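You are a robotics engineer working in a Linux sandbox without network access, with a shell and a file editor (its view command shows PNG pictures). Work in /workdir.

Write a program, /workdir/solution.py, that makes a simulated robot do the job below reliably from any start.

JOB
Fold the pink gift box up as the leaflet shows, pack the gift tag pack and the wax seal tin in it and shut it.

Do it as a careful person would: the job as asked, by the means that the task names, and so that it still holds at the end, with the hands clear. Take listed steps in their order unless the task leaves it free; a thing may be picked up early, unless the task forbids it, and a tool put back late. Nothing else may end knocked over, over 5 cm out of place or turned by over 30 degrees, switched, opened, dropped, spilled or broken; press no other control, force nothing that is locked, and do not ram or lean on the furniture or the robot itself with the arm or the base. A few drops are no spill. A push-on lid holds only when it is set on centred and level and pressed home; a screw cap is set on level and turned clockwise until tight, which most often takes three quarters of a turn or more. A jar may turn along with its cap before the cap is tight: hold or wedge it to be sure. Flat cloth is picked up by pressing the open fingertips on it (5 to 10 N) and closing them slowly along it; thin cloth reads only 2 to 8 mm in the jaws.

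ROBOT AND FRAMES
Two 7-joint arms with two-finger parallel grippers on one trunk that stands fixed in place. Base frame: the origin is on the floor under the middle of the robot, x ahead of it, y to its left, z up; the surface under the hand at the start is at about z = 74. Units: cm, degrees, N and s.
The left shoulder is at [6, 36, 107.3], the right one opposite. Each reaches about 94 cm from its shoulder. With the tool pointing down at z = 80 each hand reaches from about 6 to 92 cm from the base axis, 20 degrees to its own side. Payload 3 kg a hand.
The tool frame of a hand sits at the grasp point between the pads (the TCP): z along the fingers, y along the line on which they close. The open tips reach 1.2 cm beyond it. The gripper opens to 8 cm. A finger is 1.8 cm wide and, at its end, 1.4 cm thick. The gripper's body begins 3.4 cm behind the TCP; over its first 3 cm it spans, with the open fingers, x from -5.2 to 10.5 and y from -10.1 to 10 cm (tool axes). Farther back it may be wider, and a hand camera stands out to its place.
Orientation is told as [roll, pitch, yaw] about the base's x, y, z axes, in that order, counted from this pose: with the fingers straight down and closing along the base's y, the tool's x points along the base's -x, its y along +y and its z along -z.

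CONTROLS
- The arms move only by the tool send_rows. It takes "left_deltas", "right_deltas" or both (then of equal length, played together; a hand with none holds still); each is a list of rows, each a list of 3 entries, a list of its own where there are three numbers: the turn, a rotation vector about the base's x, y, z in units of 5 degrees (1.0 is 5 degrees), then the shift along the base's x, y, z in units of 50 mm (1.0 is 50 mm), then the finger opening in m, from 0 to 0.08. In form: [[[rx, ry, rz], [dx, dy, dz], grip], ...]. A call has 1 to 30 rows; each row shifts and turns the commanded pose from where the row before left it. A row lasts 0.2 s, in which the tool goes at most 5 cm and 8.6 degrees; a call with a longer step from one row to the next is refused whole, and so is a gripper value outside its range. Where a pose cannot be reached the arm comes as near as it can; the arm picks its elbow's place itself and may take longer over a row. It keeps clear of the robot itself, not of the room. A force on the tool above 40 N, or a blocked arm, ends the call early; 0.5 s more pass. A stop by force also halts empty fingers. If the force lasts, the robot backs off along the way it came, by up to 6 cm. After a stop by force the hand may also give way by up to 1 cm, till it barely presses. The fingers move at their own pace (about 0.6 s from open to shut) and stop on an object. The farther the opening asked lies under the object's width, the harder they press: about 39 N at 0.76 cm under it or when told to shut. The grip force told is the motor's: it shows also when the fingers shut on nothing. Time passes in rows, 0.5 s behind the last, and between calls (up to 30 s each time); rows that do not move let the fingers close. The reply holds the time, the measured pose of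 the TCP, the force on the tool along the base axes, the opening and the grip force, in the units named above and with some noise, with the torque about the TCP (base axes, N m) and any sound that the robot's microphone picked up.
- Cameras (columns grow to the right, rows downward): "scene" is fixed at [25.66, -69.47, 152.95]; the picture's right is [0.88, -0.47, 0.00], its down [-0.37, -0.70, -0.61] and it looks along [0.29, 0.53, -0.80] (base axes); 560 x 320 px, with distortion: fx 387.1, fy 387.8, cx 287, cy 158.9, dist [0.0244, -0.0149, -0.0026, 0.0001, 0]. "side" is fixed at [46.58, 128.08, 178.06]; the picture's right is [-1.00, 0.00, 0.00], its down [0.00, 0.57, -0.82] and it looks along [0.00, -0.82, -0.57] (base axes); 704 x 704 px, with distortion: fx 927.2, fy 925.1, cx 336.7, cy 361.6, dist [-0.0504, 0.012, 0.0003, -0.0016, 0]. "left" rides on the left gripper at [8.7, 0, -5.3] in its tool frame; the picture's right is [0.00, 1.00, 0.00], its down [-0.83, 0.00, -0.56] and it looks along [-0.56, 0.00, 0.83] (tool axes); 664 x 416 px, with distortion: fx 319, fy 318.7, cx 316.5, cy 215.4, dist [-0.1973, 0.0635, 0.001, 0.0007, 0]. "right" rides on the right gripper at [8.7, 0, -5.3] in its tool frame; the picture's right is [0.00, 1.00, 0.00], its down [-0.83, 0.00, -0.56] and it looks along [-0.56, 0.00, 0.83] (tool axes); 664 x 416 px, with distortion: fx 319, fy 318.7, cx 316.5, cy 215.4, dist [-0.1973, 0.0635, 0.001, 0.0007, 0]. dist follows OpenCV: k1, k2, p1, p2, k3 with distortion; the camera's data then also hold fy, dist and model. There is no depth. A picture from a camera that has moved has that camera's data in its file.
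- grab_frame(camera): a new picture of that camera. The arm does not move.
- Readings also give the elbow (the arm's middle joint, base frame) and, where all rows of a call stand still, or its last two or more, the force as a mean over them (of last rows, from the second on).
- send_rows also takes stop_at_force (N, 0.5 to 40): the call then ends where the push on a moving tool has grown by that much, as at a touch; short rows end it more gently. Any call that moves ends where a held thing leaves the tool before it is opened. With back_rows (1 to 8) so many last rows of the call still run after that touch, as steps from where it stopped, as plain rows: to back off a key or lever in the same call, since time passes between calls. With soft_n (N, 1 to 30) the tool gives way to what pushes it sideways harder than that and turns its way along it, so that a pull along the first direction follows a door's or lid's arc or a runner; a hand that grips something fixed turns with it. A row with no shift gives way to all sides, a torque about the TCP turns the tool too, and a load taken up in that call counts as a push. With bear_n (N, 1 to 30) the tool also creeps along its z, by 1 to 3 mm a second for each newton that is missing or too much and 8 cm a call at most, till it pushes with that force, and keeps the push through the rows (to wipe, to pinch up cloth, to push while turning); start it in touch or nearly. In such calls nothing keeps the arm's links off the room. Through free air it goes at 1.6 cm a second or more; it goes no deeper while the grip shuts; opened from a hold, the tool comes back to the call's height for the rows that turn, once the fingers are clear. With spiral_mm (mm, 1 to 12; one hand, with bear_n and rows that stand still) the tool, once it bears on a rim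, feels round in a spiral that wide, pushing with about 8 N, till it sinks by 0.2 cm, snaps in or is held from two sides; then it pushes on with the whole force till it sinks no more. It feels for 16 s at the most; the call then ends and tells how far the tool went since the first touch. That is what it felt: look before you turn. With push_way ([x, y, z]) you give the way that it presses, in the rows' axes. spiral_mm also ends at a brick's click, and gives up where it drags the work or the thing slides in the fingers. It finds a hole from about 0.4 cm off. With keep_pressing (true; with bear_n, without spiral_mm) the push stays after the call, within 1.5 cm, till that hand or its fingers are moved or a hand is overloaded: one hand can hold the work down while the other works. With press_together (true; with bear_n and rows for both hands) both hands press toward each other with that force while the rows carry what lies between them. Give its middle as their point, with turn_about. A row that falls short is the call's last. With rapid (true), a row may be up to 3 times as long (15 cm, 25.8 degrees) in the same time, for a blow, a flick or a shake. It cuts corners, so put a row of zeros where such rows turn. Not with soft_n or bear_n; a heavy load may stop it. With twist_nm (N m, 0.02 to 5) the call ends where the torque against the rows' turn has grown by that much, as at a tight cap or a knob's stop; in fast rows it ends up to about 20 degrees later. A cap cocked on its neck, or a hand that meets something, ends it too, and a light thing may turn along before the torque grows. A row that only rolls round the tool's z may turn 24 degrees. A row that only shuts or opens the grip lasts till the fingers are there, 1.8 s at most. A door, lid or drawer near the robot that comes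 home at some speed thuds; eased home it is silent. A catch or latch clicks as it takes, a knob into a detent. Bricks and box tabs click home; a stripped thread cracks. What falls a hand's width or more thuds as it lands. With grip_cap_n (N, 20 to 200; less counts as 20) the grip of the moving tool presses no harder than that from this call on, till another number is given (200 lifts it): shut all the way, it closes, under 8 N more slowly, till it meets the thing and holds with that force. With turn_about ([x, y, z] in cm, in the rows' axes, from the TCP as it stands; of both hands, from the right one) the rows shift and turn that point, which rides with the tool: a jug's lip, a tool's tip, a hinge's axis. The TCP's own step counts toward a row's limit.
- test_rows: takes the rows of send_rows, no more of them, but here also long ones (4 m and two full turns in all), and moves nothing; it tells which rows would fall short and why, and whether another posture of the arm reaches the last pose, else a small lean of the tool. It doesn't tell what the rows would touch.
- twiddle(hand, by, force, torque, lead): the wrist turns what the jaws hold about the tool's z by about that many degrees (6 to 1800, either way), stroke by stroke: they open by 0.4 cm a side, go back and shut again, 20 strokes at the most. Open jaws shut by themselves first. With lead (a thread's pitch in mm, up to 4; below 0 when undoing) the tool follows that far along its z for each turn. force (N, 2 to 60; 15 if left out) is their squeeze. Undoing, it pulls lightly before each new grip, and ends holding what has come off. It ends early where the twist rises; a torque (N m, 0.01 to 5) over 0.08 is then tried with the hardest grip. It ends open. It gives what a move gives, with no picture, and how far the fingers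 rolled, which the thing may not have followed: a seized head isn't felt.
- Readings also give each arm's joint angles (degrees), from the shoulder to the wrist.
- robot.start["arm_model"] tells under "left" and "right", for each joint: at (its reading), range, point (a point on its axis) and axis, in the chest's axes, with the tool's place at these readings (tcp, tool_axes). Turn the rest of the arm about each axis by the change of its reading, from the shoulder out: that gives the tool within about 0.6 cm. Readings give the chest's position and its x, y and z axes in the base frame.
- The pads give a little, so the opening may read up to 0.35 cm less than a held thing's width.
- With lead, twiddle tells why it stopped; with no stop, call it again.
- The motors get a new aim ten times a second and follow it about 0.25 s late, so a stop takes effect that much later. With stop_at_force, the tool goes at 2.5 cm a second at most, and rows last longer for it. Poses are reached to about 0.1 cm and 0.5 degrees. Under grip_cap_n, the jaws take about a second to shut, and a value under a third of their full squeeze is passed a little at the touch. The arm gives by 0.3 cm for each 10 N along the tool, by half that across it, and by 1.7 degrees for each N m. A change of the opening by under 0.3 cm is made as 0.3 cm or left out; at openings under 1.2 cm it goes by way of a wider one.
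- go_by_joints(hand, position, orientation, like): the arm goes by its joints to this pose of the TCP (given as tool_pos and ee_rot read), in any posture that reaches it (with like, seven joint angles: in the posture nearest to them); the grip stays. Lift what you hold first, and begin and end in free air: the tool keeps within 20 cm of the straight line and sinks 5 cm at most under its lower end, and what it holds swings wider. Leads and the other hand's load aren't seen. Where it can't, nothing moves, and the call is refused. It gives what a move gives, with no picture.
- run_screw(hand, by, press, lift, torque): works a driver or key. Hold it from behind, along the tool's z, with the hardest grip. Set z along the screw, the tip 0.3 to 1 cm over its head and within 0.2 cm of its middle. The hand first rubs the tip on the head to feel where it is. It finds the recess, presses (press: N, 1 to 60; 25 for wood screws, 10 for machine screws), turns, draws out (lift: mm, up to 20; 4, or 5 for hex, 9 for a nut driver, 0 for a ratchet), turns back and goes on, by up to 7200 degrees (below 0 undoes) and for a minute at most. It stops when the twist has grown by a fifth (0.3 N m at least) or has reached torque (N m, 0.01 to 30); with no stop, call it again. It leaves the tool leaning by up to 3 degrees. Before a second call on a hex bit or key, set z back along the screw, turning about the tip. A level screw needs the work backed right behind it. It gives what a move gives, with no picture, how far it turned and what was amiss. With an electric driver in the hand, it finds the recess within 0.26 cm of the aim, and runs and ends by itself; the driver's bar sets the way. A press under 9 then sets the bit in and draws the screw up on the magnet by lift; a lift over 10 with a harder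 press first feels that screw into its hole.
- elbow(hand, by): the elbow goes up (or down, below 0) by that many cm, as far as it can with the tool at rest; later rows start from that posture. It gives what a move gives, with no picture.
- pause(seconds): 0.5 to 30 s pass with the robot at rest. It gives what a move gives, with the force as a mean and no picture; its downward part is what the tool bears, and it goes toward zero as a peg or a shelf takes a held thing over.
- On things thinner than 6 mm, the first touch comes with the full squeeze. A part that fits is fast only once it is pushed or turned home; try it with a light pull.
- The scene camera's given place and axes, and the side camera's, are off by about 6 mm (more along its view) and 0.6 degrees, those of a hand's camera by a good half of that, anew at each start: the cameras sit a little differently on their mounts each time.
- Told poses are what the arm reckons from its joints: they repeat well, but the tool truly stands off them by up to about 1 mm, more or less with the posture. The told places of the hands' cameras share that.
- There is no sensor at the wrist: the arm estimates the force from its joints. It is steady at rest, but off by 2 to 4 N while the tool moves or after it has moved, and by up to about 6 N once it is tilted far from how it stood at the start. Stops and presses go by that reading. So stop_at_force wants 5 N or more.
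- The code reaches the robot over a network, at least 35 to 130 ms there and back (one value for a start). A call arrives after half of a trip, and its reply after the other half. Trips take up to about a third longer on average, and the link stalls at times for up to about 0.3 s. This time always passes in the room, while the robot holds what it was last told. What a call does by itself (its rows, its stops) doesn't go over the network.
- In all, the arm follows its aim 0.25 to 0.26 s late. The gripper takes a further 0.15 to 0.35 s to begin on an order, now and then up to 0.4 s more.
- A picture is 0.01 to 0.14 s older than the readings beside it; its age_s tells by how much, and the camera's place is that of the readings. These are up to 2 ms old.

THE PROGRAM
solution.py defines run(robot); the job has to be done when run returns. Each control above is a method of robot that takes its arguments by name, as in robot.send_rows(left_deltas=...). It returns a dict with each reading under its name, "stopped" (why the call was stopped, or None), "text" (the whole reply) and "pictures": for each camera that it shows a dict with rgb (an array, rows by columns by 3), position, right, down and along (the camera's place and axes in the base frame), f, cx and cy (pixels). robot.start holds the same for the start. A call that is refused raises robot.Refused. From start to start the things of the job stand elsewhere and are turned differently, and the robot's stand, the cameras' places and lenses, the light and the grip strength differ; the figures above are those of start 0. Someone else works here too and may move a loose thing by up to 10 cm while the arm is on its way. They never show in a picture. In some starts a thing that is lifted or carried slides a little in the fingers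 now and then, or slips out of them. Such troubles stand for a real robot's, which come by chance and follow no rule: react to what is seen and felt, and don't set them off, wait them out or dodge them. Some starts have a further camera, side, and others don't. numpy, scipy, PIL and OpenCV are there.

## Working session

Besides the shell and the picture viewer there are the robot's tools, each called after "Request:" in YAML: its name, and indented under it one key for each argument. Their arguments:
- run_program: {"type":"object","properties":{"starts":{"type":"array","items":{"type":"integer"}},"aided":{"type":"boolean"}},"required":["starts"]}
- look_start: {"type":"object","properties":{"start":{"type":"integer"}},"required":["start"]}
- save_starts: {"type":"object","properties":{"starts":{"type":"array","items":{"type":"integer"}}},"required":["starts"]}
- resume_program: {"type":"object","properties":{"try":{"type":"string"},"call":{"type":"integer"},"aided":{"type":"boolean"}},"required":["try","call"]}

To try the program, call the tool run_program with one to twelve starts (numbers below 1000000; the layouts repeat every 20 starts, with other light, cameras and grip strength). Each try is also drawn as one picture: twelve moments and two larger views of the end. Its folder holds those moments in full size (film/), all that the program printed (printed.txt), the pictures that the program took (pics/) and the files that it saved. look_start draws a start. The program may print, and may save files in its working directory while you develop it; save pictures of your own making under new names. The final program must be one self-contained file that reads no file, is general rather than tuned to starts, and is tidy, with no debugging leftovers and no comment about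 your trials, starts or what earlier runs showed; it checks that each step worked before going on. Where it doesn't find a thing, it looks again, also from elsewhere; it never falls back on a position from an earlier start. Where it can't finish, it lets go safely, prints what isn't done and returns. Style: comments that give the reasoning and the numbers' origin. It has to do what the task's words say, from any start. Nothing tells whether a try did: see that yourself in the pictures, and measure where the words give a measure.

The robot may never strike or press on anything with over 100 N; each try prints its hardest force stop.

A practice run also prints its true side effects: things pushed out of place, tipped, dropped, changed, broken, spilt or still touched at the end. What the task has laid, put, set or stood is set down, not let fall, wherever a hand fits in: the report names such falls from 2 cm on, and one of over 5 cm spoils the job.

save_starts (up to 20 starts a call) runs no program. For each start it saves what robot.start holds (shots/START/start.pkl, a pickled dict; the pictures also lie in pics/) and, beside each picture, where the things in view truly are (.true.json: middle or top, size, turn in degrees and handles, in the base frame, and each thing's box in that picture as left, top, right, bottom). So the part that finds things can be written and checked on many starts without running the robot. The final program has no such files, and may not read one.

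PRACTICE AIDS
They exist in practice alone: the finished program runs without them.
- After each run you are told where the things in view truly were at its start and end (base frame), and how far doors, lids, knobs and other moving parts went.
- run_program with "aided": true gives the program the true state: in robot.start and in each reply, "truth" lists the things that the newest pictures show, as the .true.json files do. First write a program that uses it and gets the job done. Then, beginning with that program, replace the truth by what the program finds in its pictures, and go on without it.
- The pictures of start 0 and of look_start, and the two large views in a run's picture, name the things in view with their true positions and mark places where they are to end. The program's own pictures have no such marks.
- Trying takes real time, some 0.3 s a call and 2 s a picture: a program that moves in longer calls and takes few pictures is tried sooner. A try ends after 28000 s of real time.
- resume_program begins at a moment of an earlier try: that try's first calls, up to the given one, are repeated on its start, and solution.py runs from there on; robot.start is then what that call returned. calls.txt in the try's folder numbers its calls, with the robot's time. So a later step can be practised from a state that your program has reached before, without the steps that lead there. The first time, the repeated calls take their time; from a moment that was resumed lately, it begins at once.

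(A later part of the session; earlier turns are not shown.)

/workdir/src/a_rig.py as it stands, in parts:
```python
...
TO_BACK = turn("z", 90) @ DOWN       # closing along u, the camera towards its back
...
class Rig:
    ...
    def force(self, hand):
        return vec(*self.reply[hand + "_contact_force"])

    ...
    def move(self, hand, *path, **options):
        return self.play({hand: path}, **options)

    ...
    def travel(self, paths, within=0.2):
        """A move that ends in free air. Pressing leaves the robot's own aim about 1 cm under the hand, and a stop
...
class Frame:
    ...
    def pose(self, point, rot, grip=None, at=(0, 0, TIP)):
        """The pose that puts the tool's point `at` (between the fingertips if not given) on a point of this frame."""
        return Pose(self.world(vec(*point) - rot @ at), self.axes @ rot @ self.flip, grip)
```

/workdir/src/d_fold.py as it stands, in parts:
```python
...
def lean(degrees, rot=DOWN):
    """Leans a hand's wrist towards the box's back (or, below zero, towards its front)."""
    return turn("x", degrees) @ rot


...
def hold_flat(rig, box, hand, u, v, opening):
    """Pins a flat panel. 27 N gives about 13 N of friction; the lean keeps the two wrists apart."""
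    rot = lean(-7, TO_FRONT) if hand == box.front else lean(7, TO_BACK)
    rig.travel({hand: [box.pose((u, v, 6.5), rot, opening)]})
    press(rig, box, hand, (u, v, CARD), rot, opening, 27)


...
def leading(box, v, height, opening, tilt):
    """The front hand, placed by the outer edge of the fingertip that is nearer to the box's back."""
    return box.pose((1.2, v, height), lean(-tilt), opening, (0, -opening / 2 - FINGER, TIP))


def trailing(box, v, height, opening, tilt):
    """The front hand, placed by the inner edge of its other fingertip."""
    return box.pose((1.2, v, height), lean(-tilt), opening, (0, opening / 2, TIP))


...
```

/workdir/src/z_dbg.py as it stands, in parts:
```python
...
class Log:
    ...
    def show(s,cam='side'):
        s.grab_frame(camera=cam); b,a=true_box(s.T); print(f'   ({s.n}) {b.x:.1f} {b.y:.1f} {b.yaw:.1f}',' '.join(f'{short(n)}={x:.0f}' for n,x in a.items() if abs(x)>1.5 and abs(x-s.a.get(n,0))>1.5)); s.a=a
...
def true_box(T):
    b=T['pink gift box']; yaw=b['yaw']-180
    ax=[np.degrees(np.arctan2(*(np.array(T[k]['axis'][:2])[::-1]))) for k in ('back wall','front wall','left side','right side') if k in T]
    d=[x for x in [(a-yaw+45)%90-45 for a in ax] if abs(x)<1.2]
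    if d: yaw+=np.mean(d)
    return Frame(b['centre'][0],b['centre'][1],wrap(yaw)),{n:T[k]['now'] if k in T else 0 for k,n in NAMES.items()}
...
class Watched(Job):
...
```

```bash
cd /workdir; cat src/a_rig.py src/b_model.py src/z_dbg.py; cat mk.sh rs.py tmp/ed.py
```

```text
"""Folds the pink gift box from its flat blank, packs the tag pack and the wax seal tin, and shuts it.

Units are cm, degrees and N. The box's own frame has its origin under the middle of the box floor, u across the box,
v towards its front wall and h up from the table. The blank is brought to lie with its front towards the robot's
left, so the left hand works the front and the right hand the back. One hand always holds the card while the other
folds it. Card springs back by about two fifths of a bend, so each crease is bent well past its final angle.
After each step a hand camera looks at the box, and a jointed model is fitted to its outline. That gives both the
box's place for the next step and the angles that tell whether the last one worked.
"""
import re
from collections import namedtuple
from contextlib import suppress

import cv2
import numpy as np
from scipy import ndimage, optimize
from scipy.spatial.transform import Rotation


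def vec(*values):
    return np.array(values, float)


def sin(degrees):
    return np.sin(np.radians(degrees))


def cos(degrees):
    return np.cos(np.radians(degrees))


def turn(axis, degrees):
    return Rotation.from_euler(axis, degrees, degrees=True).as_matrix()


def spin(axis, degrees):
    return Rotation.from_rotvec(degrees * np.asarray(axis, float), degrees=True).as_matrix()


def wrap(degrees, period=360):
    return (degrees + period / 2) % period - period / 2


# ----------------------------------------------------------------------------------------------------- the robot

HANDS = FRONT, BACK = "left", "right"
TABLE, BACK_SHOULDER = 74.0, vec(6, -36)
UP = vec(0, 0, 1)
DOWN = np.diag([-1.0, 1.0, -1.0])    # tool axes with the fingers down, closing along y (or v)
TO_FRONT = turn("z", -90) @ DOWN     # closing along u, the hand's camera towards the box's front
TO_BACK = turn("z", 90) @ DOWN       # closing along u, the camera towards its back
TIP, FINGER, HALF_PAD = 1.25, 1.35, 0.9   # a fingertip's reach beyond the TCP, its thickness and half its width

Pose = namedtuple("Pose", "pos rot grip", defaults=(None, None, None))   # None: as it is


class Hitch(Exception):
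    """A move was stopped or did not feel right. The step is looked at and tried again."""


class GiveUp(Exception):
    """A step could not be done."""


class Rig:
    """Turns absolute poses into the robot's relative rows, and so keeps track of what each hand was last told."""

    def __init__(self, robot):
        self.robot, self.reply, self.clicks = robot, robot.start, 0
        self.told = {hand: self.measured(hand) for hand in HANDS}

    def measured(self, hand):
        rot = Rotation.from_euler("xyz", self.reply[hand + "_ee_rot"], degrees=True).as_matrix() @ DOWN
        return Pose(vec(*self.reply[hand + "_tool_pos"]), rot, np.clip(self.reply[hand + "_opening"], 0, 8))

    def force(self, hand):
        return vec(*self.reply[hand + "_contact_force"])

    def resync(self, hand):
        self.told[hand] = self.measured(hand)._replace(grip=self.told[hand].grip)

    def play(self, paths, step=4.8, carrying=False, **options):
        """Runs each hand through its poses, the hands in step. Returns False if a touch ended it, as was asked."""
        rows, poses = {hand: [] for hand in paths}, {hand: [] for hand in paths}
        for k in range(max(map(len, paths.values()))):
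            legs = {}
            for hand, path in paths.items():
                old = self.told[hand]
                new = Pose(*(o if n is None else n for o, n in zip(old, path[min(k, len(path) - 1)])))
                legs[hand] = old, Rotation.from_matrix(new.rot @ old.rot.T).as_rotvec(degrees=True), new.pos - old.pos
                self.told[hand] = new
            # A row may turn 8.6 degrees and shift 5 cm; its units are 5 degrees, 5 cm and metres.
            needs = [max(np.linalg.norm(r) / 8.4, np.linalg.norm(d) / step, 1) for _, r, d in legs.values()]
            n = int(np.ceil(max(needs)))
            for hand, (old, r, d) in legs.items():
                grip = float(self.told[hand].grip)
                rows[hand] += [[(r / n / 5).tolist(), (d / n / 5).tolist(), grip / 100]] * n
                poses[hand] += [Pose(old.pos + d * i / n, spin(r, i / n) @ old.rot, grip) for i in range(1, n + 1)]
        for first in range(0, max(map(len, rows.values())), 30):
            deltas = {hand + "_deltas": rows[hand][first:first + 30] for hand in paths}
            self.reply = self.robot.send_rows(**deltas, **options)
            self.clicks += self.reply["text"].count("click")
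            why = self.reply["stopped"]
            if not why:
                continue
            for hand in paths:
                self.resync(hand)
            if "left the tool" in why and not carrying:
                # The jaws' hold on springy card comes and goes, which the robot takes for a lost thing.
                row = re.search(r"row (\d+)", why)
                rest = first + (int(row.group(1)) - 1 if row else 0)
                return self.play({hand: poses[hand][rest:] for hand in paths}, **options)
            if "stop_at_force" in options and "limit" not in why:
                return False
            raise Hitch(why.split(";")[0])
        return True

    def move(self, hand, *path, **options):
        return self.play({hand: path}, **options)

    def shift(self, hand, by, **options):
        return self.move(hand, Pose(self.told[hand].pos + by), **options)

    def grip(self, hand, opening, **options):
        self.move(hand, Pose(grip=opening), **options)

    def travel(self, paths, within=0.2):
        """A move that ends in free air. Pressing leaves the robot's own aim about 1 cm under the hand, and a stop
        leaves it unknown; in free air the hand is at its aim, so here the difference shows and is taken out."""
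        self.play(paths)
        aims = {hand: [self.told[hand]] for hand in paths
                if np.linalg.norm(self.measured(hand).pos - self.told[hand].pos) > within}
        for hand in aims:
            self.resync(hand)
        if aims:
            self.play(aims)

    def leave(self, paths):
        """A move away from the card. The force limit can trip as a press ends, and the move then starts anew."""
        for _ in range(2):
            with suppress(Hitch):
                return self.travel(paths)
        self.travel(paths)

    def rise(self, heights):
        """Takes hands straight up until the fingertips are at least so high over the table."""
        self.leave({hand: [Pose(np.maximum(self.told[hand].pos, (-np.inf, -np.inf, TABLE + TIP + height)))]
                    for hand, height in heights.items()})

    def elbows_out(self, hands, like):
        """The arms choose their elbows' places and over time draw them in, where the forearms are in each other's
        way. An elbow that is swung out shows in the second joint; `like` is such a posture for the pose at hand."""
        for hand in hands:
            if self.reply[hand + "_joint angles"][1] < like[1] - 12:
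                pose = self.told[hand]
                angles = Rotation.from_matrix(pose.rot @ DOWN).as_euler("xyz", degrees=True)
                try:
                    self.reply = self.robot.go_by_joints(hand=hand, position=pose.pos.tolist(),
                                                         orientation=angles.tolist(), like=like)
                except self.robot.Refused:
                    continue
                self.resync(hand)

    def wait(self, seconds):
        self.reply = self.robot.pause(seconds=seconds)
        self.clicks += self.reply["text"].count("click")

    def picture(self, camera):
        return self.robot.grab_frame(camera=camera)["pictures"][camera]


class Frame:
    """A frame on the table. A mirrored one has v reversed, for the same work with the hands' parts swapped."""

    def __init__(self, x=0.0, y=0.0, yaw=0.0, mirrored=False):
        self.x, self.y, self.yaw, self.origin = x, y, yaw, vec(x, y, TABLE)
        self.flip = np.diag([1.0, -1.0 if mirrored else 1.0, 1.0])
        self.axes = turn("z", yaw) @ self.flip
        self.front, self.back = (BACK, FRONT) if mirrored else (FRONT, BACK)

    def world(self, point):
        return self.origin + np.asarray(point, float) @ self.axes.T

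    def local(self, point):
        return (point - self.origin) @ self.axes

    def pose(self, point, rot, grip=None, at=(0, 0, TIP)):
        """The pose that puts the tool's point `at` (between the fingertips if not given) on a point of this frame."""
        return Pose(self.world(vec(*point) - rot @ at), self.axes @ rot @ self.flip, grip)


# ----------------------------------------------------------------------------------------------------- the blank

# Measured on the flat blank. Creases are taken as hinges in the middle of the card.
CARD = 0.3
HALF_U, HALF_V, EAR_V = 8.15, 7.65, 7.33       # the creases round the floor, and those of the ears
WALL, WALL_TOP, BACK_WALL, LID = 4.35, 0.6, 4.3, 14.3
WING_U, WING, FLAP_V, FLAP = 7.75, 3.55, -26.25, 3.6
RIM = 4.62                                     # the finished front wall's height
FLAP_LIFTED, FLAP_REST = 17, 69                # where the flap stays after bends of 35 and of 125 degrees

Panel = namedtuple("Panel", "parent hinge out outline")


def across(u0, v0, u1, v1):
    return [(-u0, v0), (u0, v0), (u1, v1), (-u1, v1)]


def blank_panels():
    """Each panel with its parent, a point of its crease, the way it points while flat and its (convex) outline."""
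    panels = {
        "floor": Panel(None, (0, 0), (0, 1), across(HALF_U, -HALF_V, HALF_U, HALF_V)),
        "front wall": Panel("floor", (0, HALF_V), (0, 1), across(8.35, HALF_V, 8.35, 12.0)),
        "wall top": Panel("front wall", (0, 12.0), (0, 1), across(7.95, 12.0, 7.95, 12.6)),
        "inner wall": Panel("wall top", (0, 12.6), (0, 1), across(7.95, 12.6, 7.65, 16.7)),
        "back wall": Panel("floor", (0, -HALF_V), (0, -1), across(8.3, -HALF_V, 8.3, -11.95)),
        "lid": Panel("back wall", (0, -11.95), (0, -1), across(WING_U, -11.95, WING_U, FLAP_V)),
        "flap": Panel("lid", (0, FLAP_V), (0, -1), across(7.25, FLAP_V, 6.1, FLAP_V - FLAP)),
    }
    for s in (1, -1):
        for name, parent, hinge, out, outline in (
                ("side", "floor", (HALF_U, 0), (1, 0),
                 [(HALF_U, -EAR_V), (12.5, -EAR_V), (12.5, EAR_V), (HALF_U, EAR_V)]),
                ("front ear", ("side", s), (0, EAR_V), (0, 1),
                 [(8.5, EAR_V), (12.35, EAR_V), (12.35, 10.8), (11.4, 12.8), (8.5, 12.8)]),
                ("back ear", ("side", s), (0, -EAR_V), (0, -1),
                 [(8.5, -EAR_V), (12.35, -EAR_V), (12.35, -10.4), (11.4, -12.45), (8.5, -12.45)]),
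                ("tab", "inner wall", (0, 16.7), (0, 1), [(2.65, 16.7), (6.35, 16.7), (6.2, 17.05), (2.8, 17.05)]),
                ("wing", "lid", (WING_U, 0), (1, 0),
                 [(WING_U, -12.7), (8.8, -13.1), (10.0, -14.4), (11.3, -16.6), (11.3, -24.4), (WING_U, -25.7)])):
            panels[name, s] = Panel(parent, vec(*hinge) * (s, 1), vec(*out) * (s, 1), np.multiply(outline, (s, 1)))
    return panels


PANELS = blank_panels()


def slabs(angles):
    """The panels' corners in the box's frame, each as [underside, top side], with the creases at these angles."""
    placed, corners = {None: (np.eye(3), np.zeros(3))}, []
    for name, panel in PANELS.items():
        rot, shift = placed[panel.parent]
        if angles[name]:
            hinge, own = vec(*panel.hinge, CARD / 2), spin((panel.out[1], -panel.out[0], 0), angles[name])
            rot, shift = rot @ own, shift + rot @ (hinge - own @ hinge)
        placed[name] = rot, shift
        corners.append(np.array([[(u, v, h) for u, v in panel.outline] for h in (0, CARD)]) @ rot.T + shift)
    return corners


# Points along each panel's edges, 4 mm apart, as weights of its corners.
EDGE_WEIGHTS = [np.vstack([np.linspace(np.eye(len(outline))[k - 1], np.eye(len(outline))[k], endpoint=False,
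                                       num=int(np.linalg.norm(vec(*outline[k]) - outline[k - 1]) / 0.4) + 1)
                           for k in range(len(outline))]) for *_, outline in PANELS.values()]


def edge_points(corners, faces):
    return np.vstack([weights @ slab[face] for weights, slab, face in zip(EDGE_WEIGHTS, corners, faces)])


import pickle
np.set_printoptions(precision=2, suppress=True)
NAMES={'left side':('side',1),'right side':('side',-1),'left front ear':('front ear',1),'right front ear':('front ear',-1),'left back ear':('back ear',1),'right back ear':('back ear',-1),'left lid wing':('wing',1),'right lid wing':('wing',-1),'lid flap':'flap','front wall':'front wall','wall top':'wall top','inner wall':'inner wall','back wall':'back wall','lid':'lid'}
def short(n): return (''.join(w[0] for w in n[0].split())+'+-'[n[1]<0]) if isinstance(n,tuple) else {'lid':'LID','flap':'FL'}.get(n,''.join(w[0] for w in n.split()).upper())
class Log:
    def __init__(s,robot): s._r=robot; s.start=robot.start; s.Refused=robot.Refused; s.n=OFFSET; s.t=0; s.T={}; s.f=open('joints.txt','w'); s.note(robot.start); s.pics=0
    def note(s,r): s.T.update({t['name'].replace('pink gift box ',''):t for t in r.get('truth',[])})
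    def show(s,cam='side'):
        s.grab_frame(camera=cam); b,a=true_box(s.T); print(f'   ({s.n}) {b.x:.1f} {b.y:.1f} {b.yaw:.1f}',' '.join(f'{short(n)}={x:.0f}' for n,x in a.items() if abs(x)>1.5 and abs(x-s.a.get(n,0))>1.5)); s.a=a
    a={}
    def __getattr__(s,k):
        f=getattr(s._r,k)
        def g(**kw):
            r=f(**kw); s.n+=1; s.t=r.get('time_s',s.t)
            if k=='grab_frame':
                s.note(r); pickle.dump((r['pictures'][kw['camera']],kw['camera'],dict(s.T)),open(f'v{s.n:03d}.pkl','wb'))
            elif 'left_joint angles' in r:
                jl,jr=r['left_joint angles'],r['right_joint angles']
                s.f.write(f"{s.n} {r['time_s']} {jl} {jr} {gap(jl,jr,r['left_opening'],r['right_opening'])} P {r['left_tool_pos']} {r['right_tool_pos']} F {r['left_contact_force']} {r['right_contact_force']} op {r['left_opening']} {r['right_opening']} {r['stopped'] or ''}\n"); s.f.flush()
                odd=[l[:10]+l[-75:] if len(l)>85 else l for l in r.get('text','').split('\n') if l.startswith('heard') or 'reach' in l or 'short' in l]
                if odd: print('  ',s.n,*odd)
                if TRACE[0]<=s.n<=TRACE[1]: s.show()
            return r
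        return g
def true_box(T):
    b=T['pink gift box']; yaw=b['yaw']-180
    ax=[np.degrees(np.arctan2(*(np.array(T[k]['axis'][:2])[::-1]))) for k in ('back wall','front wall','left side','right side') if k in T]
    d=[x for x in [(a-yaw+45)%90-45 for a in ax] if abs(x)<1.2]
    if d: yaw+=np.mean(d)
    return Frame(b['centre'][0],b['centre'][1],wrap(yaw)),{n:T[k]['now'] if k in T else 0 for k,n in NAMES.items()}
def true_item(T,item):
    t=T.get(item.name); return t and Frame(*t['centre'][:2],t['yaw']+90)
class Watched(Job):
    def tell(self,tag,names,q=None):
        R=self.rig.robot; b=self.box; out=f'[{R.n}|{R.t:.0f}]{tag} {b.x:.1f} {b.y:.1f} {b.yaw:.1f} q{LASTQ[0]:.2f}'
        if 'pink gift box' in R.T:
            tb,ta=true_box(R.T); e=tb.local(b.origin); out+=f' err {e[0]:.2f} {e[1]:.2f} {wrap(b.yaw-tb.yaw):.1f} '+' '.join(f'{short(n)}={self.angles[n]:.0f}/{ta[n]:.0f}' for n in names or [])
        else: out+=' '+' '.join(f'{short(n)}={self.angles[n]:.0f}' for n in names or [])
        print(out)
    def look(self,expected=None): v=super().look(expected); self.tell('',expected); return v
    def look_from_side(self,*a): super().look_from_side(*a); self.tell('side',a[-1])
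    def survey(self,expected=None): v=super().survey(expected); self.tell('S',expected); return v
    def calibrate(self):
        v=super().calibrate(); self.tell('C',[]); print('   mounts',*[np.r_[m[:3],np.degrees(m[3:])] for m in self.mounts.values()]); return v
    def spot(self,item,views):
        super().spot(item,views); f=self.items[item]; t=true_item(self.rig.robot.T,item)
        print(f'   {self.rig.robot.n} {item.name.split()[-1]} {f.x:.1f} {f.y:.1f} {f.yaw:.0f} s{LASTQ[1]:.2f}', f'err {f.x-t.x:.1f} {f.y-t.y:.1f}' if t else '')
LASTQ=[0,0]
_find_item=find_item
def find_item(*a): m=_find_item(*a); LASTQ[1]=m.score; return m
_fit_box,_fine_fit=fit_box,fine_fit
def fit_box(*a,**k): f=_fit_box(*a,**k); LASTQ[0]=f.agreement; return f
def fine_fit(*a,**k): f=_fine_fit(*a,**k); LASTQ[0]=f.agreement; return f
TRACE=(0,-1); OFFSET=0; FIRST=0; LAST=99; STATE=None; RELOOK=False
def fr(f): return f and [round(float(x),3) for x in (f.x,f.y,f.yaw)]
def state(job): return dict(box=fr(job.box),bench=fr(job.bench),angles={k:round(float(a),1) for k,a in job.angles.items()},mounts={h:m.round(5).tolist() for h,m in job.mounts.items()},items=[fr(job.items.get(i)) for i in ITEMS],grips={h:float(p.grip) for h,p in job.rig.told.items()})
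def setup(job):
    if not STATE: return
    job.box=Frame(*STATE['box']); job.bench=STATE['bench'] and Frame(*STATE['bench']); job.angles=STATE['angles']
    for h,m in STATE['mounts'].items(): job.mounts[h][:]=m
    job.items={i:Frame(*f) for i,f in zip(ITEMS,STATE['items']) if f}
    if FIRST<=2: job.survey()
    elif RELOOK: job.look()
def run(robot):
    job=Watched(Log(robot)); setup(job); f=open('states.txt','w')
    try:
        for k,s in enumerate(Job.STEPS):
            if FIRST<=k<=LAST: f.write(f'{k} {job.rig.robot.n} {state(job)}\n'); f.flush(); print('==',k,s.__name__); s(job)
        print('DONE',job.angles['back wall'],job.angles['lid'])
    except (GiveUp,Hitch) as e: print('GAVE UP',e)
cat src/[a-f]_*.py kin.py src/z_dbg.py "$@" > solution.py
# python rs.py RUN FIRST LAST [extra]: builds for resuming RUN at the start of step FIRST
import sys,glob,subprocess
run=glob.glob(f'/workdir/runs/{sys.argv[1]}*')[0]
for l in open(run+'/states.txt'):
    k,n,st=l.split(' ',2)
    if k==sys.argv[2]: break
else: sys.exit('no such step')
open('/workdir/tmp/x.py','w').write(f'OFFSET={n}; FIRST={k}; LAST={sys.argv[3]}; STATE={st}\n'+(sys.argv[4] if len(sys.argv)>4 else '')+'\n')
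subprocess.run('sh mk.sh tmp/x.py',shell=True,cwd='/workdir'); print(run.split('/')[-1],'call',n)
def sub(path, a, b):
    s=open(path).read(); assert s.count(a)==1,(path,a,s.count(a)); open(path,'w').write(s.replace(a,b))
def cut(path, a, b, new):
    s=open(path).read(); i=s.index(a); j=s.index(b,i); open(path,'w').write(s[:i]+new+s[j:])
D,F,C,A,B='src/d_fold.py','src/f_main.py','src/c_vision.py','src/a_rig.py','src/b_model.py'
```

```bash
cd /workdir; cat src/c_vision.py; cat runs/088_start205/printed.txt; sed -n 140,175p runs/088_start205/calls.txt | cut -c1-200
```

```text
# -------------------------------------------------------------------------------------------------------- seeing

# A finger of the open gripper as two blocks, pad and shank (tool frame, with 3 mm to spare).
FINGER_BLOCKS = [np.array([(x, side * y, z) for z, half, ys in levels for x in (-half, half) for y in ys])
                 for side in (1, -1) for levels in (((1.6, 1.2, (3.6, 5.8)), (-1.2, 1.4, (3.6, 6.6))),
                                                    ((-1.2, 1.4, (3.9, 6.8)), (-3.6, 2.0, (5.0, 10.0))))]
# The part of the table that the arms work on, as the cells of a map.
CELL = 0.15
GRID = np.stack(np.meshgrid(np.arange(20, 72, CELL), np.arange(-62, 54, CELL), indexing="ij"), axis=-1)

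Fit = namedtuple("Fit", "box angles agreement")    # agreement: the share of the model's outline that lies on the card's
Match = namedtuple("Match", "place score")


class View:
    """A hand camera's picture, freed of the lens's distortion and sorted by colour.

    Red and blue are taken as logarithms of their ratios to green, less those of the table's wood. That makes them
    independent of the light and of the camera's cast: the card then reads about (0.15, 0.32), white (-0.2, 0.25)
    and the pack's teal (-0.7, 0.25). The card's cut edges are grey, so only its faces count as pink.
    """
    BORDER = vec(70, 45)    # straightening widens the picture by so many pixels a side

    def __init__(self, picture, tool, mount):
        self.place, self.mount = vec(*picture["position"]), mount
        self.axes = np.array([picture[way] for way in ("right", "down", "along")])
        self.focus, centre = vec(picture["f"], picture.get("fy", picture["f"])), vec(picture["cx"], picture["cy"])
        self.centre = centre + self.BORDER
        lens, straight = (np.vstack([np.c_[np.diag(self.focus), c], (0, 0, 1)]) for c in (centre, self.centre))
        size = tuple(int(n) for n in picture["rgb"].shape[1::-1] + 2 * self.BORDER)
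        maps = cv2.initUndistortRectifyMap(lens, vec(*picture.get("dist", [0] * 5)), None, straight, size, cv2.CV_32FC1)
        # The blur and the offset keep the grain of dark parts from reading as colour.
        rgb = cv2.remap(cv2.GaussianBlur(picture["rgb"].astype(np.float32), (0, 0), 0.7), *maps, cv2.INTER_LINEAR) + 4
        self.seen = cv2.remap(np.ones(picture["rgb"].shape[:2], np.uint8), *maps, cv2.INTER_NEAREST) > 0
        self.seen &= ~self.cover([tool.pos + block @ tool.rot.T for block in FINGER_BLOCKS])
        self.seen = ndimage.binary_erosion(self.seen, iterations=2)

        red, blue = np.log(rgb[..., 0] / rgb[..., 1]), np.log(rgb[..., 2] / rgb[..., 1])
        wood = self.seen & (blue < np.percentile(blue[self.seen], 30))    # nothing large is yellower
        red, blue = red - np.median(red[wood]), blue - np.median(blue[wood])
        light = rgb[..., 1] / np.median(rgb[..., 1][wood])
        self.pink = self.seen & (red + blue > 0.25) & (red > -0.04) & (light > 0.12)
        self.teal = self.seen & (red < -0.42) & (light > 0.35)
        # A sheen takes the wood half way to white.
        self.white = np.clip((blue - 0.08) / 0.1, 0, 1) * (self.seen & (light > 0.65) & ~self.pink & ~self.teal)
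        self.not_wood = self.seen & (np.hypot(red, blue) > 0.2)
        self.card = closed(self.pink, 5)    # with its slits and the cut edges within its outline
        self.votes = np.where(self.card, 1, -1) * self.seen
        self.outside = cv2.GaussianBlur(distance_from(self.card), (0, 0), 1)

    def pixels(self, points):
        """`mount` is how far the camera truly sits off its told place: a shift (cm) and a small turn (radians)."""
        p = (points - self.place) @ self.axes.T - self.mount[:3]
        p = p + np.cross(self.mount[3:], p)
        return p[..., :2] / np.maximum(p[..., 2:], 1) * self.focus + self.centre

    def at(self, picture, points):
        return ndimage.map_coordinates(picture, np.moveaxis(self.pixels(points)[..., ::-1], -1, 0), float, order=1)

    def laid_flat(self, mask, height=0.0):
        """A mask as it lies on the table's map, for things whose top is at this height."""
        return self.at(mask, np.dstack([GRID, np.full(GRID.shape[:2], TABLE + height)]))

    def cover(self, shapes):
        """The pixels that these convex shapes cover."""
        mask = np.zeros(self.seen.shape, np.uint8)
        pixels = np.int32(16 * self.pixels(np.vstack(shapes)))
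        for shape in np.split(pixels, np.cumsum([len(shape) for shape in shapes])[:-1]):
            cv2.fillConvexPoly(mask, cv2.convexHull(shape), 1, cv2.LINE_8, 4)
        return mask > 0

    def faces(self, corners):
        """For each slab 0 if the camera sees its underside, else 1."""
        return [int((self.place - slab[0, 0]) @ (slab[1, 0] - slab[0, 0]) > CARD ** 2 / 2) for slab in corners]

    def box_cover(self, corners):
        return self.cover([slab[face] for slab, face in zip(corners, self.faces(corners))])


def closed(mask, radius):
    disc = cv2.getStructuringElement(cv2.MORPH_ELLIPSE, (2 * radius + 1,) * 2)
    return cv2.morphologyEx(mask.astype(np.uint8), cv2.MORPH_CLOSE, disc) > 0


def distance_from(mask):
    """In pixels from the mask's edge; below zero inside it."""
    return np.where(mask, 0.5 - ndimage.distance_transform_edt(mask), ndimage.distance_transform_edt(~mask) - 0.5)


def overlap(views, box, corners):
    """The pink pixels that the model covers, less the others."""
    corners = [box.world(slab) for slab in corners]
    return sum(view.votes[view.box_cover(corners)].sum() for view in views)


def slide_to_fit(views, box, angles, reach):
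    """Moves the model, by first steps of `reach` cm, to where it overlaps the pink best."""
    corners, start = slabs(angles), vec(box.x, box.y, box.yaw)
    steps = dict(initial_simplex=[start, *(start + reach * np.diag((1, 1, 3)))], xatol=0.2, fatol=np.inf)
    best = optimize.minimize(lambda pose: -overlap(views, Frame(*pose), corners), start,
                             method="Nelder-Mead", options=steps)
    return Frame(*best.x[:2], wrap(best.x[2]))


def rough_fit(views, box, angles, loose):
    """The best overlap near this state, with the `loose` creases tried at all angles. Where the outline cannot
    tell, as for an ear that no longer sticks out, a toll of a pixel a degree leaves the angle as it is."""
    box, given = slide_to_fit(views, box, angles, 3), angles
    for name in [*loose] * min(len(loose), 2):
        angles = max(({**angles, name: angle} for angle in (given[name], *range(-25, 106, 5))),
                     key=lambda bent: overlap(views, box, slabs(bent)) - abs(bent[name] - given[name]))
    return slide_to_fit(views, box, angles, 0.7), angles


def fine_fit(views, box, angles, loose=(), mounts=()):
    """Lays the model's outline on the card's to within a pixel, and fits these cameras' mounts along with it."""
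    names = list(PANELS)[1:]
    start = np.r_[box.x, box.y, box.yaw, [angles[name] for name in names], np.zeros(6 * len(mounts))]
    # How far each may plausibly be off. A panel that lies flat stays flat; the mounts' figures are the robot's own.
    spread = np.r_[3, 3, 10, [10 if name in loose else 2.5 if angles[name] > 12 else 0.1 for name in names],
                   np.tile([0.4] * 3 + [0.005] * 3, len(mounts))]

    def model(change):
        values = start + spread * change
        for mount, fitted in zip(mounts, values[3 + len(names):].reshape(-1, 6)):
            mount[:] = fitted
        box, bent = Frame(*values[:2], wrap(values[2])), {**angles, **dict(zip(names, values[3:]))}
        return box, bent, [box.world(slab) for slab in slabs(bent)]

    def outline(view, corners):
        faces, inner = view.faces(corners), ndimage.binary_erosion(closed(view.box_cover(corners), 7), iterations=2)
        shows = ndimage.binary_erosion(view.seen, iterations=4) & ~inner
        return view, faces, view.at(shows, edge_points(corners, faces)) > 0.5

    def gaps(change, outlines):
        corners = model(change)[2]
        return np.hstack([view.at(view.outside, edge_points(corners, faces)[used]) for view, faces, used in outlines])

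    def misfit(change, outlines, stray):
        """Neighbouring points share their errors, so each counts for a third; gaps over `stray` pixels count less."""
        gap = gaps(change, outlines)
        return np.r_[np.sign(gap) * stray * np.sqrt(np.log1p((gap / stray) ** 2)) / 3, change]

    change = np.zeros(len(start))
    for stray in (8, 3, 1.2):
        outlines = [outline(view, model(change)[2]) for view in views]
        change = optimize.least_squares(misfit, change, args=(outlines, stray), xtol=1e-3, ftol=1e-3, max_nfev=25).x
    agrees = np.abs(gaps(change, outlines)) < 2.5
    return Fit(*model(change)[:2], agrees.sum() / max(len(agrees), 60))


def fit_box(views, box, angles, expected):
    """Fits the model after a step that should have left some creases at the `expected` angles. It may have done
    so fully, by half or not at all; the fit starts from each, and a later one has to agree clearly better."""
    best = None
    for share in (1, 0.5, 0) if expected else (1,):
        bent = {**angles, **{name: angles[name] + share * (angle - angles[name]) for name, angle in expected.items()}}
        fit = fine_fit(views, *rough_fit(views, box, bent, expected), expected)
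        if best is None or fit.agreement > best.agreement + 0.02:
            best = fit
    return best


def seek_box(views, angles):
    """Seeks the box in every direction about each view's largest pink patch. None if there is no such patch."""
    tries = []
    for view in views:
        patches = ndimage.label(view.laid_flat(view.card) > 0.5)[0]
        sizes = np.bincount(patches.ravel(), minlength=2)[1:] * CELL ** 2
        if sizes.max() > 80:
            middle = GRID[patches == 1 + sizes.argmax()].mean(axis=0)
            tries += [slide_to_fit(views, Frame(*middle, yaw), angles, 5) for yaw in range(0, 360, 45)]
    return max(tries, key=lambda box: overlap(views, box, slabs(angles)), default=None)


def top_pattern(item, yaw):
    """Weights for the colours on and round an item's top; a perfect match sums to 1. The tin has a white label in
    a red rim, which reads as pink. The pack is white with a teal band 2.8 cm wide across its middle."""
    def share(zone):
        return zone / zone.sum()

    x, y = np.meshgrid(*[np.arange(-40, 41) * CELL] * 2, indexing="ij")
    if item.length == item.width:
        inside = item.width / 2 - np.hypot(x, y)
        return {"white": 0.7 * (share(inside > 0.5) - share(abs(inside + 0.2) < 0.3)),
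                "pink": 0.3 * share(abs(inside - 0.2) < 0.15), "teal": -2 * share(inside > 0)}
    along, across = abs(x * cos(yaw) + y * sin(yaw)), abs(y * cos(yaw) - x * sin(yaw))
    inside = np.minimum(item.length / 2 - along, item.width / 2 - across)
    return {"white": 0.5 * (share((inside > 0) & (along > 1.4)) - share(abs(inside + 0.4) < 0.3)),
            "teal": 0.5 * share((inside > 0) & (along < 1.4))}


def find_item(item, views):
    """Where an item's top matches the pictures best."""
    best = Match(None, 0.0)
    for view in views:
        maps = {colour: np.float32(view.laid_flat(getattr(view, colour), ITEM_HEIGHT + CARD / 2))
                for colour in top_pattern(item, 0)}
        for yaw in range(0, 180, 4) if item.length > item.width else [0]:
            score = sum(cv2.filter2D(maps[colour], -1, weights) for colour, weights in top_pattern(item, yaw).items())
            if score.max() > best.score:
                best = Match(Frame(*GRID.reshape(-1, 2)[score.argmax()], yaw), score.max())
    return best


class Room:
    """The free part of the table: whatever is neither wood nor the box is in the way."""
    EDGE = 34     # nearer than this lies the table's own edge, which the card may overhang ...
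    PLINTH = 17   # ... up to the robot's plinth

    def __init__(self, views, box, angles):
        corners = [box.world(slab) for slab in slabs(angles)]
        others = [view.not_wood & ~ndimage.binary_dilation(view.box_cover(corners), iterations=7) for view in views]
        taken = np.any([view.laid_flat(mask, 1) > 0.5 for view, mask in zip(views, others)], axis=0)
        self.taken = ndimage.binary_opening(taken, iterations=3) & (GRID[..., 0] > self.EDGE)
        self.clear = distance_from(self.taken) * CELL

    def clearance(self, points):
        cells = np.moveaxis((points - GRID[0, 0]) / CELL, -1, 0)
        clear = ndimage.map_coordinates(self.clear, cells, order=0, mode="nearest")
        return np.minimum(clear, points[..., 0] - self.PLINTH)

    def free_spot(self, near, radius):
        free = GRID[(self.clear > radius) & (GRID[..., 0] > self.EDGE + 4)]
        return min(free[::7], key=lambda spot: np.linalg.norm(spot - near), default=near)

    def slide(self, box, angles, goal):
        """Frames along which the box gets to the goal: the cheapest way over a lattice of places and turns, with a
        toll for coming within 2.5 cm of anything. The blank is 47 cm long and may have to swing between things."""
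        xs, ys = goal.x + np.arange(-6, 19, 1.5), goal.y + np.arange(-42, 10, 1.5)
        yaws = goal.yaw + np.arange(-270, 271, 5)
        lattice = np.stack(np.meshgrid(xs, ys, yaws, indexing="ij"), axis=-1)
        rim = edge_points(slabs(angles), [1] * len(PANELS))[::3]
        room = np.stack([self.clearance(lattice[:, :, 0, None, :2] + (rim @ turn("z", yaw).T)[:, :2]).min(axis=-1)
                         for yaw in yaws], axis=-1)
        toll, steps = 3 * np.clip(2.5 - room, 0, None) ** 2, np.indices((3, 3, 3)) - 1
        lengths = np.linalg.norm(steps, axis=0)
        cost = np.where(np.abs(lattice - (goal.x, goal.y, goal.yaw)).max(axis=-1) < 0.1, 0, 1e9)
        while True:
            cheaper = np.minimum(cost, toll + ndimage.grey_erosion(cost, structure=-lengths, mode="nearest"))
            if np.array_equal(cheaper, cost):
                break
            cost = cheaper
        # The box's turn can be undone either way round.
        starts = [(np.abs(xs - box.x).argmin(), np.abs(ys - box.y).argmin(), k)
                  for k in np.flatnonzero(np.abs(wrap(yaws - box.yaw)) <= 2.5)]
        way_there = [min(starts, key=cost.__getitem__)]
        while cost[way_there[-1]] > 0:
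            around = np.clip(steps.reshape(3, -1).T + way_there[-1], 0, np.subtract(cost.shape, 1))
            way_there.append(min(map(tuple, around), key=cost.__getitem__))
        return [Frame(*lattice[node]) for node in way_there[1:-1]] + [goal]


locking the inner wall: stopped in row 2 (left hand): the force on the tool passed its limit at 41 N (the readings are from after the stop)
locking the inner wall: stopped in row 2 (left hand): the force on the tool passed its limit at 42 N (the readings are from after the stop)
locking the inner wall: stopped in row 2 (left hand): the force on the tool passed its limit at 42 N (the readings are from after the stop)
locking the inner wall: stopped in row 2 (left hand): the force on the tool passed its limit at 42 N (the readings are from after the stop)
locking the inner wall: stopped in row 2 (left hand): the force on the tool passed its limit at 40 N (the readings are from after the stop)
locking the inner wall: stopped in row 2 (left hand): the force on the tool passed its limit at 43 N (the readings are from after the stop)
Stopped at: locking the inner wall. Not done: lock inner wall, fold back ears, move box along, fold back wall, fold wings and flap, pack items, shut box
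140 258.8 s pause
141 260.1 s send_rows
142 261.3 s send_rows
143 262.2 s send_rows
144 265.2 s send_rows
145 265.3 s grab_frame
146 270.4 s send_rows
147 271.1 s send_rows
148 272.9 s send_rows
149 274.5 s send_rows
150 279.0 s send_rows
151 280.1 s send_rows
152 281.1 s send_rows
153 282.2 s send_rows
154 285.2 s send_rows
155 285.2 s grab_frame
156 290.1 s send_rows
157 290.9 s send_rows
158 292.7 s send_rows
159 294.2 s send_rows
160 298.8 s send_rows
161 299.8 s send_rows
162 300.7 s send_rows
163 301.6 s send_rows
164 302.4 s send_rows
165 303.5 s send_rows
166 306.7 s send_rows
167 306.7 s grab_frame
168 312.2 s send_rows
169 313.7 s send_rows
170 315.5 s send_rows
171 317.0 s send_rows
172 321.6 s send_rows
173 323.1 s send_rows
174 324.1 s send_rows
175 325.0 s send_rows
```

```bash
cd /workdir; cat > tmp/x.py <<'EOF'
OFFSET=145
def run(robot):
    R=Log(robot); job=Watched(R); rig=job.rig
    R.show('left'); R.show('side') if 'side' in robot.start.get('pictures',{}) else None
    box,ang=true_box(R.T); job.box=box; job.angles.update(ang)
    rig.travel({FRONT: [leading(box, 17, 9, 4.2, 0)], BACK: [box.pose((-3.6, -6, 8), lean(7, TO_BACK), 3.6)]})
    hold_flat(rig, box, BACK, -3.6, -4.9, 3.6)
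    R.show('scene')
    over = (13, 4), (11.5, 4.7), (10, 5.5), (8.2, 6.1), (6.4, 6.2), (4.8, 5.8), (3.7, 5.1)
    rig.move(FRONT, leading(box, 16, 4, 4.2, 0))
    for p in over:
        rig.move(FRONT, leading(box, *p, 4.2, 12), step=1.2); print(p, rig.force(FRONT)); R.show('scene')
    try:
      for p in (8.6, 3.4, 3.9, 12), (8.4, 2.7, 3.7, 12), (8.1, 2.0, 3.1, 10), (7.9, 1.7, 2.1, 8), (7.9, 1.8, 1.5, 6):
        rig.move(FRONT, trailing(box, *p), trailing(box, *p)); print(p, rig.force(FRONT)); R.show('scene')
    except Hitch as h:
        print(h); R.show('scene'); R.show('left'); R.show('right')
EOF
sh mk.sh tmp/x.py; ls runs/088_start205/pics | head -8
```

```text
000_left.json
000_left.png
000_right.json
000_right.png
000_scene.json
000_scene.png
000_side.json
000_side.png
```

Request:
resume_program:
  try: "088_start205"
  call: 145
  aided: true

```text
start 205: the program ran to its end; ended at 282 s after 25 calls; force stops 1, the hardest at 43 N; side effects: gift box is still touched; gift box inner is still touched; picture: runs/089_start205/film.png
truly, at the start (base frame, cm): pink gift box middle [42.5, -16.6, 74.1], turned -159.0 degrees; gift tag pack middle [35.5, 13.8, 74.8], turned 104.0 degrees; pink gift box inside top [42.6, -16.8, 74.3], turned -159.0 degrees; wax seal tin middle [50.1, 14.2, 74.8], turned -73.0 degrees; pink gift box left lid wing middle [58.2, -31.4, 74.1], turned to 0.0 degrees (shut 90.0, open 0.0); pink gift box left back ear middle [55.6, -22.1, 74.1], turned to 0.0 degrees (shut 90.0, open 0.0); pink gift box lid middle [49.4, -34.5, 74.1], turned to 0.0 degrees (shut 90.0, open 0.0); roller handle middle [64.0, -41.1, 76.5], turned -90.0 degrees; pink gift box back wall middle [46.1, -25.8, 74.1],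 turned to -0.0 degrees (shut 90.0, open 0.0); pink gift box lid flap middle [52.5, -42.8, 74.1], turned to 0.0 degrees (shut 90.0, open 0.0); pink gift box left side middle [52.2, -13.0, 74.1], turned to 0.0 degrees (shut 90.0, open 0.0); pink gift box right lid wing middle [40.8, -38.1, 74.1], turned to 0.0 degrees (shut 90.0, open 0.0); pink gift box right back ear middle [36.4, -29.4, 74.1], turned to 0.0 degrees (shut 90.0, open 0.0); gift box leaflet middle [87.7, -14.4, 87.3], turned -87.0 degrees; iron type holder middle [64.0, 9.0, 75.0], turned -90.0 degrees; pink gift box left front ear middle [48.6, -3.6, 74.1], turned to -0.0 degrees (shut 90.0, open 0.0)
truly, at the end (base frame, cm): pink gift box middle [42.0, 2.6, 74.1], turned 180.0 degrees; gift tag pack middle [42.1, 41.2, 74.8], turned 89.0 degrees; pink gift box inside top [42.0, 2.4, 74.3], turned 180.0 degrees; wax seal tin middle [54.3, 39.1, 74.8], turned -73.0 degrees; pink gift box wall top middle [42.0, 10.0, 78.8], turned to 7.3 degrees (shut 90.0, open 0.0); pink gift box inner wall middle [42.0, 7.8, 79.3], turned to 74.8 degrees (shut 90.0, open 0.0); pink gift box front wall middle [42.0, 10.2, 76.3], turned to 92.7 degrees (shut 90.0, open 0.0); pink gift box left front ear middle [48.1, 9.4, 76.8], turned to 101.5 degrees (shut 90.0, open 0.0); pink gift box back wall middle [42.0, -7.2, 74.1], turned to 0.0 degrees (shut 90.0, open 0.0); pink gift box right back ear middle [33.3, -7.1, 76.2], turned to 0.1 degrees (shut 90.0, open 0.0); pink gift box right side middle [33.3, 2.6, 76.2], turned to 75.3 degrees (shut 90.0, open 0.0); pink gift box right front ear middle [35.9, 9.5, 76.9], turned to 100.0 degrees (shut 90.0, open 0.0); pink gift box left side middle [50.7, 2.6, 76.3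], turned to 77.3 degrees (shut 90.0, open 0.0); pink gift box left back ear middle [51.3, -7.1, 76.1], turned to -16.4 degrees (shut 90.0, open 0.0); pink gift box lid middle [42.0, -16.5, 74.2], turned to -0.0 degrees (shut 90.0, open 0.0); pink gift box right lid wing middle [32.7, -16.8, 74.2], turned to 0.1 degrees (shut 90.0, open 0.0)
truly, parts that move: pink gift box left lid wing turns from 90 (shut) to 0 (open) degrees: 0 at the start, 0 to 0 on the way, 0 at the end; pink gift box left back ear turns from 90 (shut) to 0 (open) degrees: 0 at the start, -40.2 to 0.1 on the way, -16.4 at the end; pink gift box lid turns from 90 (shut) to 0 (open) degrees: 0 at the start, -0.1 to 0.1 on the way, -0 at the end; pink gift box back wall turns from 90 (shut) to 0 (open) degrees: -0 at the start, -0.6 to 0.3 on the way, 0 at the end; pink gift box lid flap turns from 90 (shut) to 0 (open) degrees: 0 at the start, 0 to 0 on the way, 0 at the end; pink gift box left side turns from 90 (shut) to 0 (open) degrees: 0 at the start, 0 to 149.7 on the way, 77.3 at the end; pink gift box right lid wing turns from 90 (shut) to 0 (open) degrees: 0 at the start, 0 to 0.2 on the way, 0.1 at the end; pink gift box right back ear turns from 90 (shut) to 0 (open) degrees: 0 at the start, 0 to 0.1 on the way, 0.1 at the end
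   (146) 42.0 2.7 0.0 s+=78 s-=73 fe+=89 fe-=88 FW=21 WT=3 IW=57
   (151) 42.0 2.7 0.0 be+=-16
(13, 4) [-0.1 -0.7 -0.2]
   (154) 42.0 2.8 0.0 
(11.5, 4.7) [-0.2  1.6  2.5]
   (156) 42.0 2.8 0.0 FW=31 WT=5 IW=73
(10, 5.5) [1.1 1.  1.1]
   (158) 42.0 2.8 0.0 FW=47 IW=75
(8.2, 6.1) [-0.1  0.4  1.2]
   (160) 42.0 2.8 0.0 FW=65 IW=73
(6.4, 6.2) [-1.1  0.6  0.5]
   (162) 42.0 2.8 0.0 FW=77
(4.8, 5.8) [0.3 1.4 0.9]
   (164) 42.0 2.8 0.0 fe+=91 fe-=98 FW=91
(3.7, 5.1) [-1.5 11.1 18.3]
   (166) 42.0 2.8 0.0 fe+=110 fe-=104 FW=94 WT=13 IW=67
stopped in row 2 (left hand): the force on the tool passed its limit at 43 N (the readings are from after the stop)
   (168) 42.0 2.6 0.0 fe+=101 fe-=100 FW=92 WT=7 IW=75
   (169) 42.0 2.6 0.0 
   (170) 42.0 2.6 0.0
```

```bash
cd /workdir; ls runs/089_start205 runs/089_start205/pics; cat mont.py | head -30; cat vt.py | head -60
```

```text
runs/089_start205:
calls.txt
film
film.png
joints.txt
pics
printed.txt
solution.py
v146.pkl
v151.pkl
v154.pkl
v156.pkl
v158.pkl
v160.pkl
v162.pkl
v164.pkl
v166.pkl
v168.pkl
v169.pkl
v170.pkl

runs/089_start205/pics:
178_left.json
178_left.png
179_left.json
179_left.png
184_scene.json
184_scene.png
187_scene.json
187_scene.png
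189_scene.json
189_scene.png
191_scene.json
191_scene.png
193_scene.json
193_scene.png
195_scene.json
195_scene.png
197_scene.json
197_scene.png
199_scene.json
199_scene.png
201_scene.json
201_scene.png
202_left.json
202_left.png
203_right.json
203_right.png
import sys,cv2,numpy as np,glob
run=glob.glob(f'/workdir/runs/{sys.argv[1]}*')[0]; names=sys.argv[2].split(','); 
crop=list(map(int,sys.argv[3].split(','))) if len(sys.argv)>3 and sys.argv[3]!='-' else None; sc=float(sys.argv[4]) if len(sys.argv)>4 else 1; cols=int(sys.argv[5]) if len(sys.argv)>5 else 2
ims=[]
for n in names:
    i=cv2.imread(f'{run}/{n}.png')
    if crop: i=i[crop[1]:crop[3],crop[0]:crop[2]]
    i=cv2.resize(i,None,fx=sc,fy=sc,interpolation=cv2.INTER_CUBIC); cv2.putText(i,n,(4,14),0,.5,(255,255,255),2); cv2.putText(i,n,(4,14),0,.5,(0,0,0),1); ims.append(i)
H=max(i.shape[0] for i in ims); W=max(i.shape[1] for i in ims)
ims=[cv2.copyMakeBorder(i,0,H-i.shape[0],0,W-i.shape[1],0) for i in ims]
while len(ims)%cols: ims.append(np.zeros_like(ims[0]))
cv2.imwrite('/workdir/tmp/o.png',np.vstack([np.hstack(ims[k:k+cols]) for k in range(0,len(ims),cols)]))
import sys,pickle,glob,time
FAKE=False
exec(''.join(open(f).read() for f in sorted(glob.glob('/workdir/src/[a-f]_*.py')))+open('/workdir/kin.py').read()+open('/workdir/src/z_dbg.py').read())
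def tool_of(p):
    A=np.array([p[k] for k in ('right','down','along')]); C=np.array([[0,1,0],[-.829,0,-.559],[-.559,0,.829]])
    rot=A.T@C; return Pose(np.array(p['position'])-rot@vec(8.7,0,-5.3),rot,8)
def load(f,mount):
    p,c,T=pickle.load(open(f,'rb'))[:3]; v=View(p,tool_of(p),mount); v.cam=c; v.pic=p; return v,T
def draw(v,box,angles):
    p=v.pic; lens=np.array([[p['f'],0,p['cx']],[0,p['fy'],p['cy']],[0,0,1]]); st=lens.copy(); st[:2,2]=v.centre
    m=cv2.initUndistortRectifyMap(lens,np.array(p['dist']),None,st,v.seen.shape[::-1],cv2.CV_32FC1); im=cv2.remap(np.ascontiguousarray(p['rgb'][:,:,::-1]),*m,1)
    im[~v.seen]//=2
    im[v.pink&~ndimage.binary_erosion(v.pink)]=(0,255,0)
    if box:
        c=[box.world(s) for s in slabs(angles)]
        for s,f in zip(c,v.faces(c)): cv2.polylines(im,[np.int32(16*v.pixels(s[f]))],True,(255,0,0),1,cv2.LINE_AA,4)
    return im
def sheet(ims,cols=3,sc=1,name='/workdir/tmp/m.png'):
    ims=[cv2.resize(i,None,fx=sc,fy=sc,interpolation=cv2.INTER_AREA) for i in ims]
    while len(ims)%cols: ims.append(ims[0]*0)
    cv2.imwrite(name,np.vstack([np.hstack(ims[k:k+cols]) for k in range(0,len(ims),cols)]))
def rep(tag,box,ang,q,T,names):
    tb,ta=true_box(T); e=tb.local(box.origin)
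    print(tag,f'du {e[0]:.2f} dv {e[1]:.2f} dyaw {wrap(box.yaw-tb.yaw):.1f} q {q:.2f}',' '.join(f'{short(n)}={ang[n]:.0f}/{ta[n]:.0f}' for n in ta if n in names or abs(ang[n]-ta[n])>6))
```

```bash
cd /workdir; python mont.py 089_start205 pics/178_left,pics/202_left,pics/203_right,pics/201_scene - 1 2
```

```text
(no output)
```

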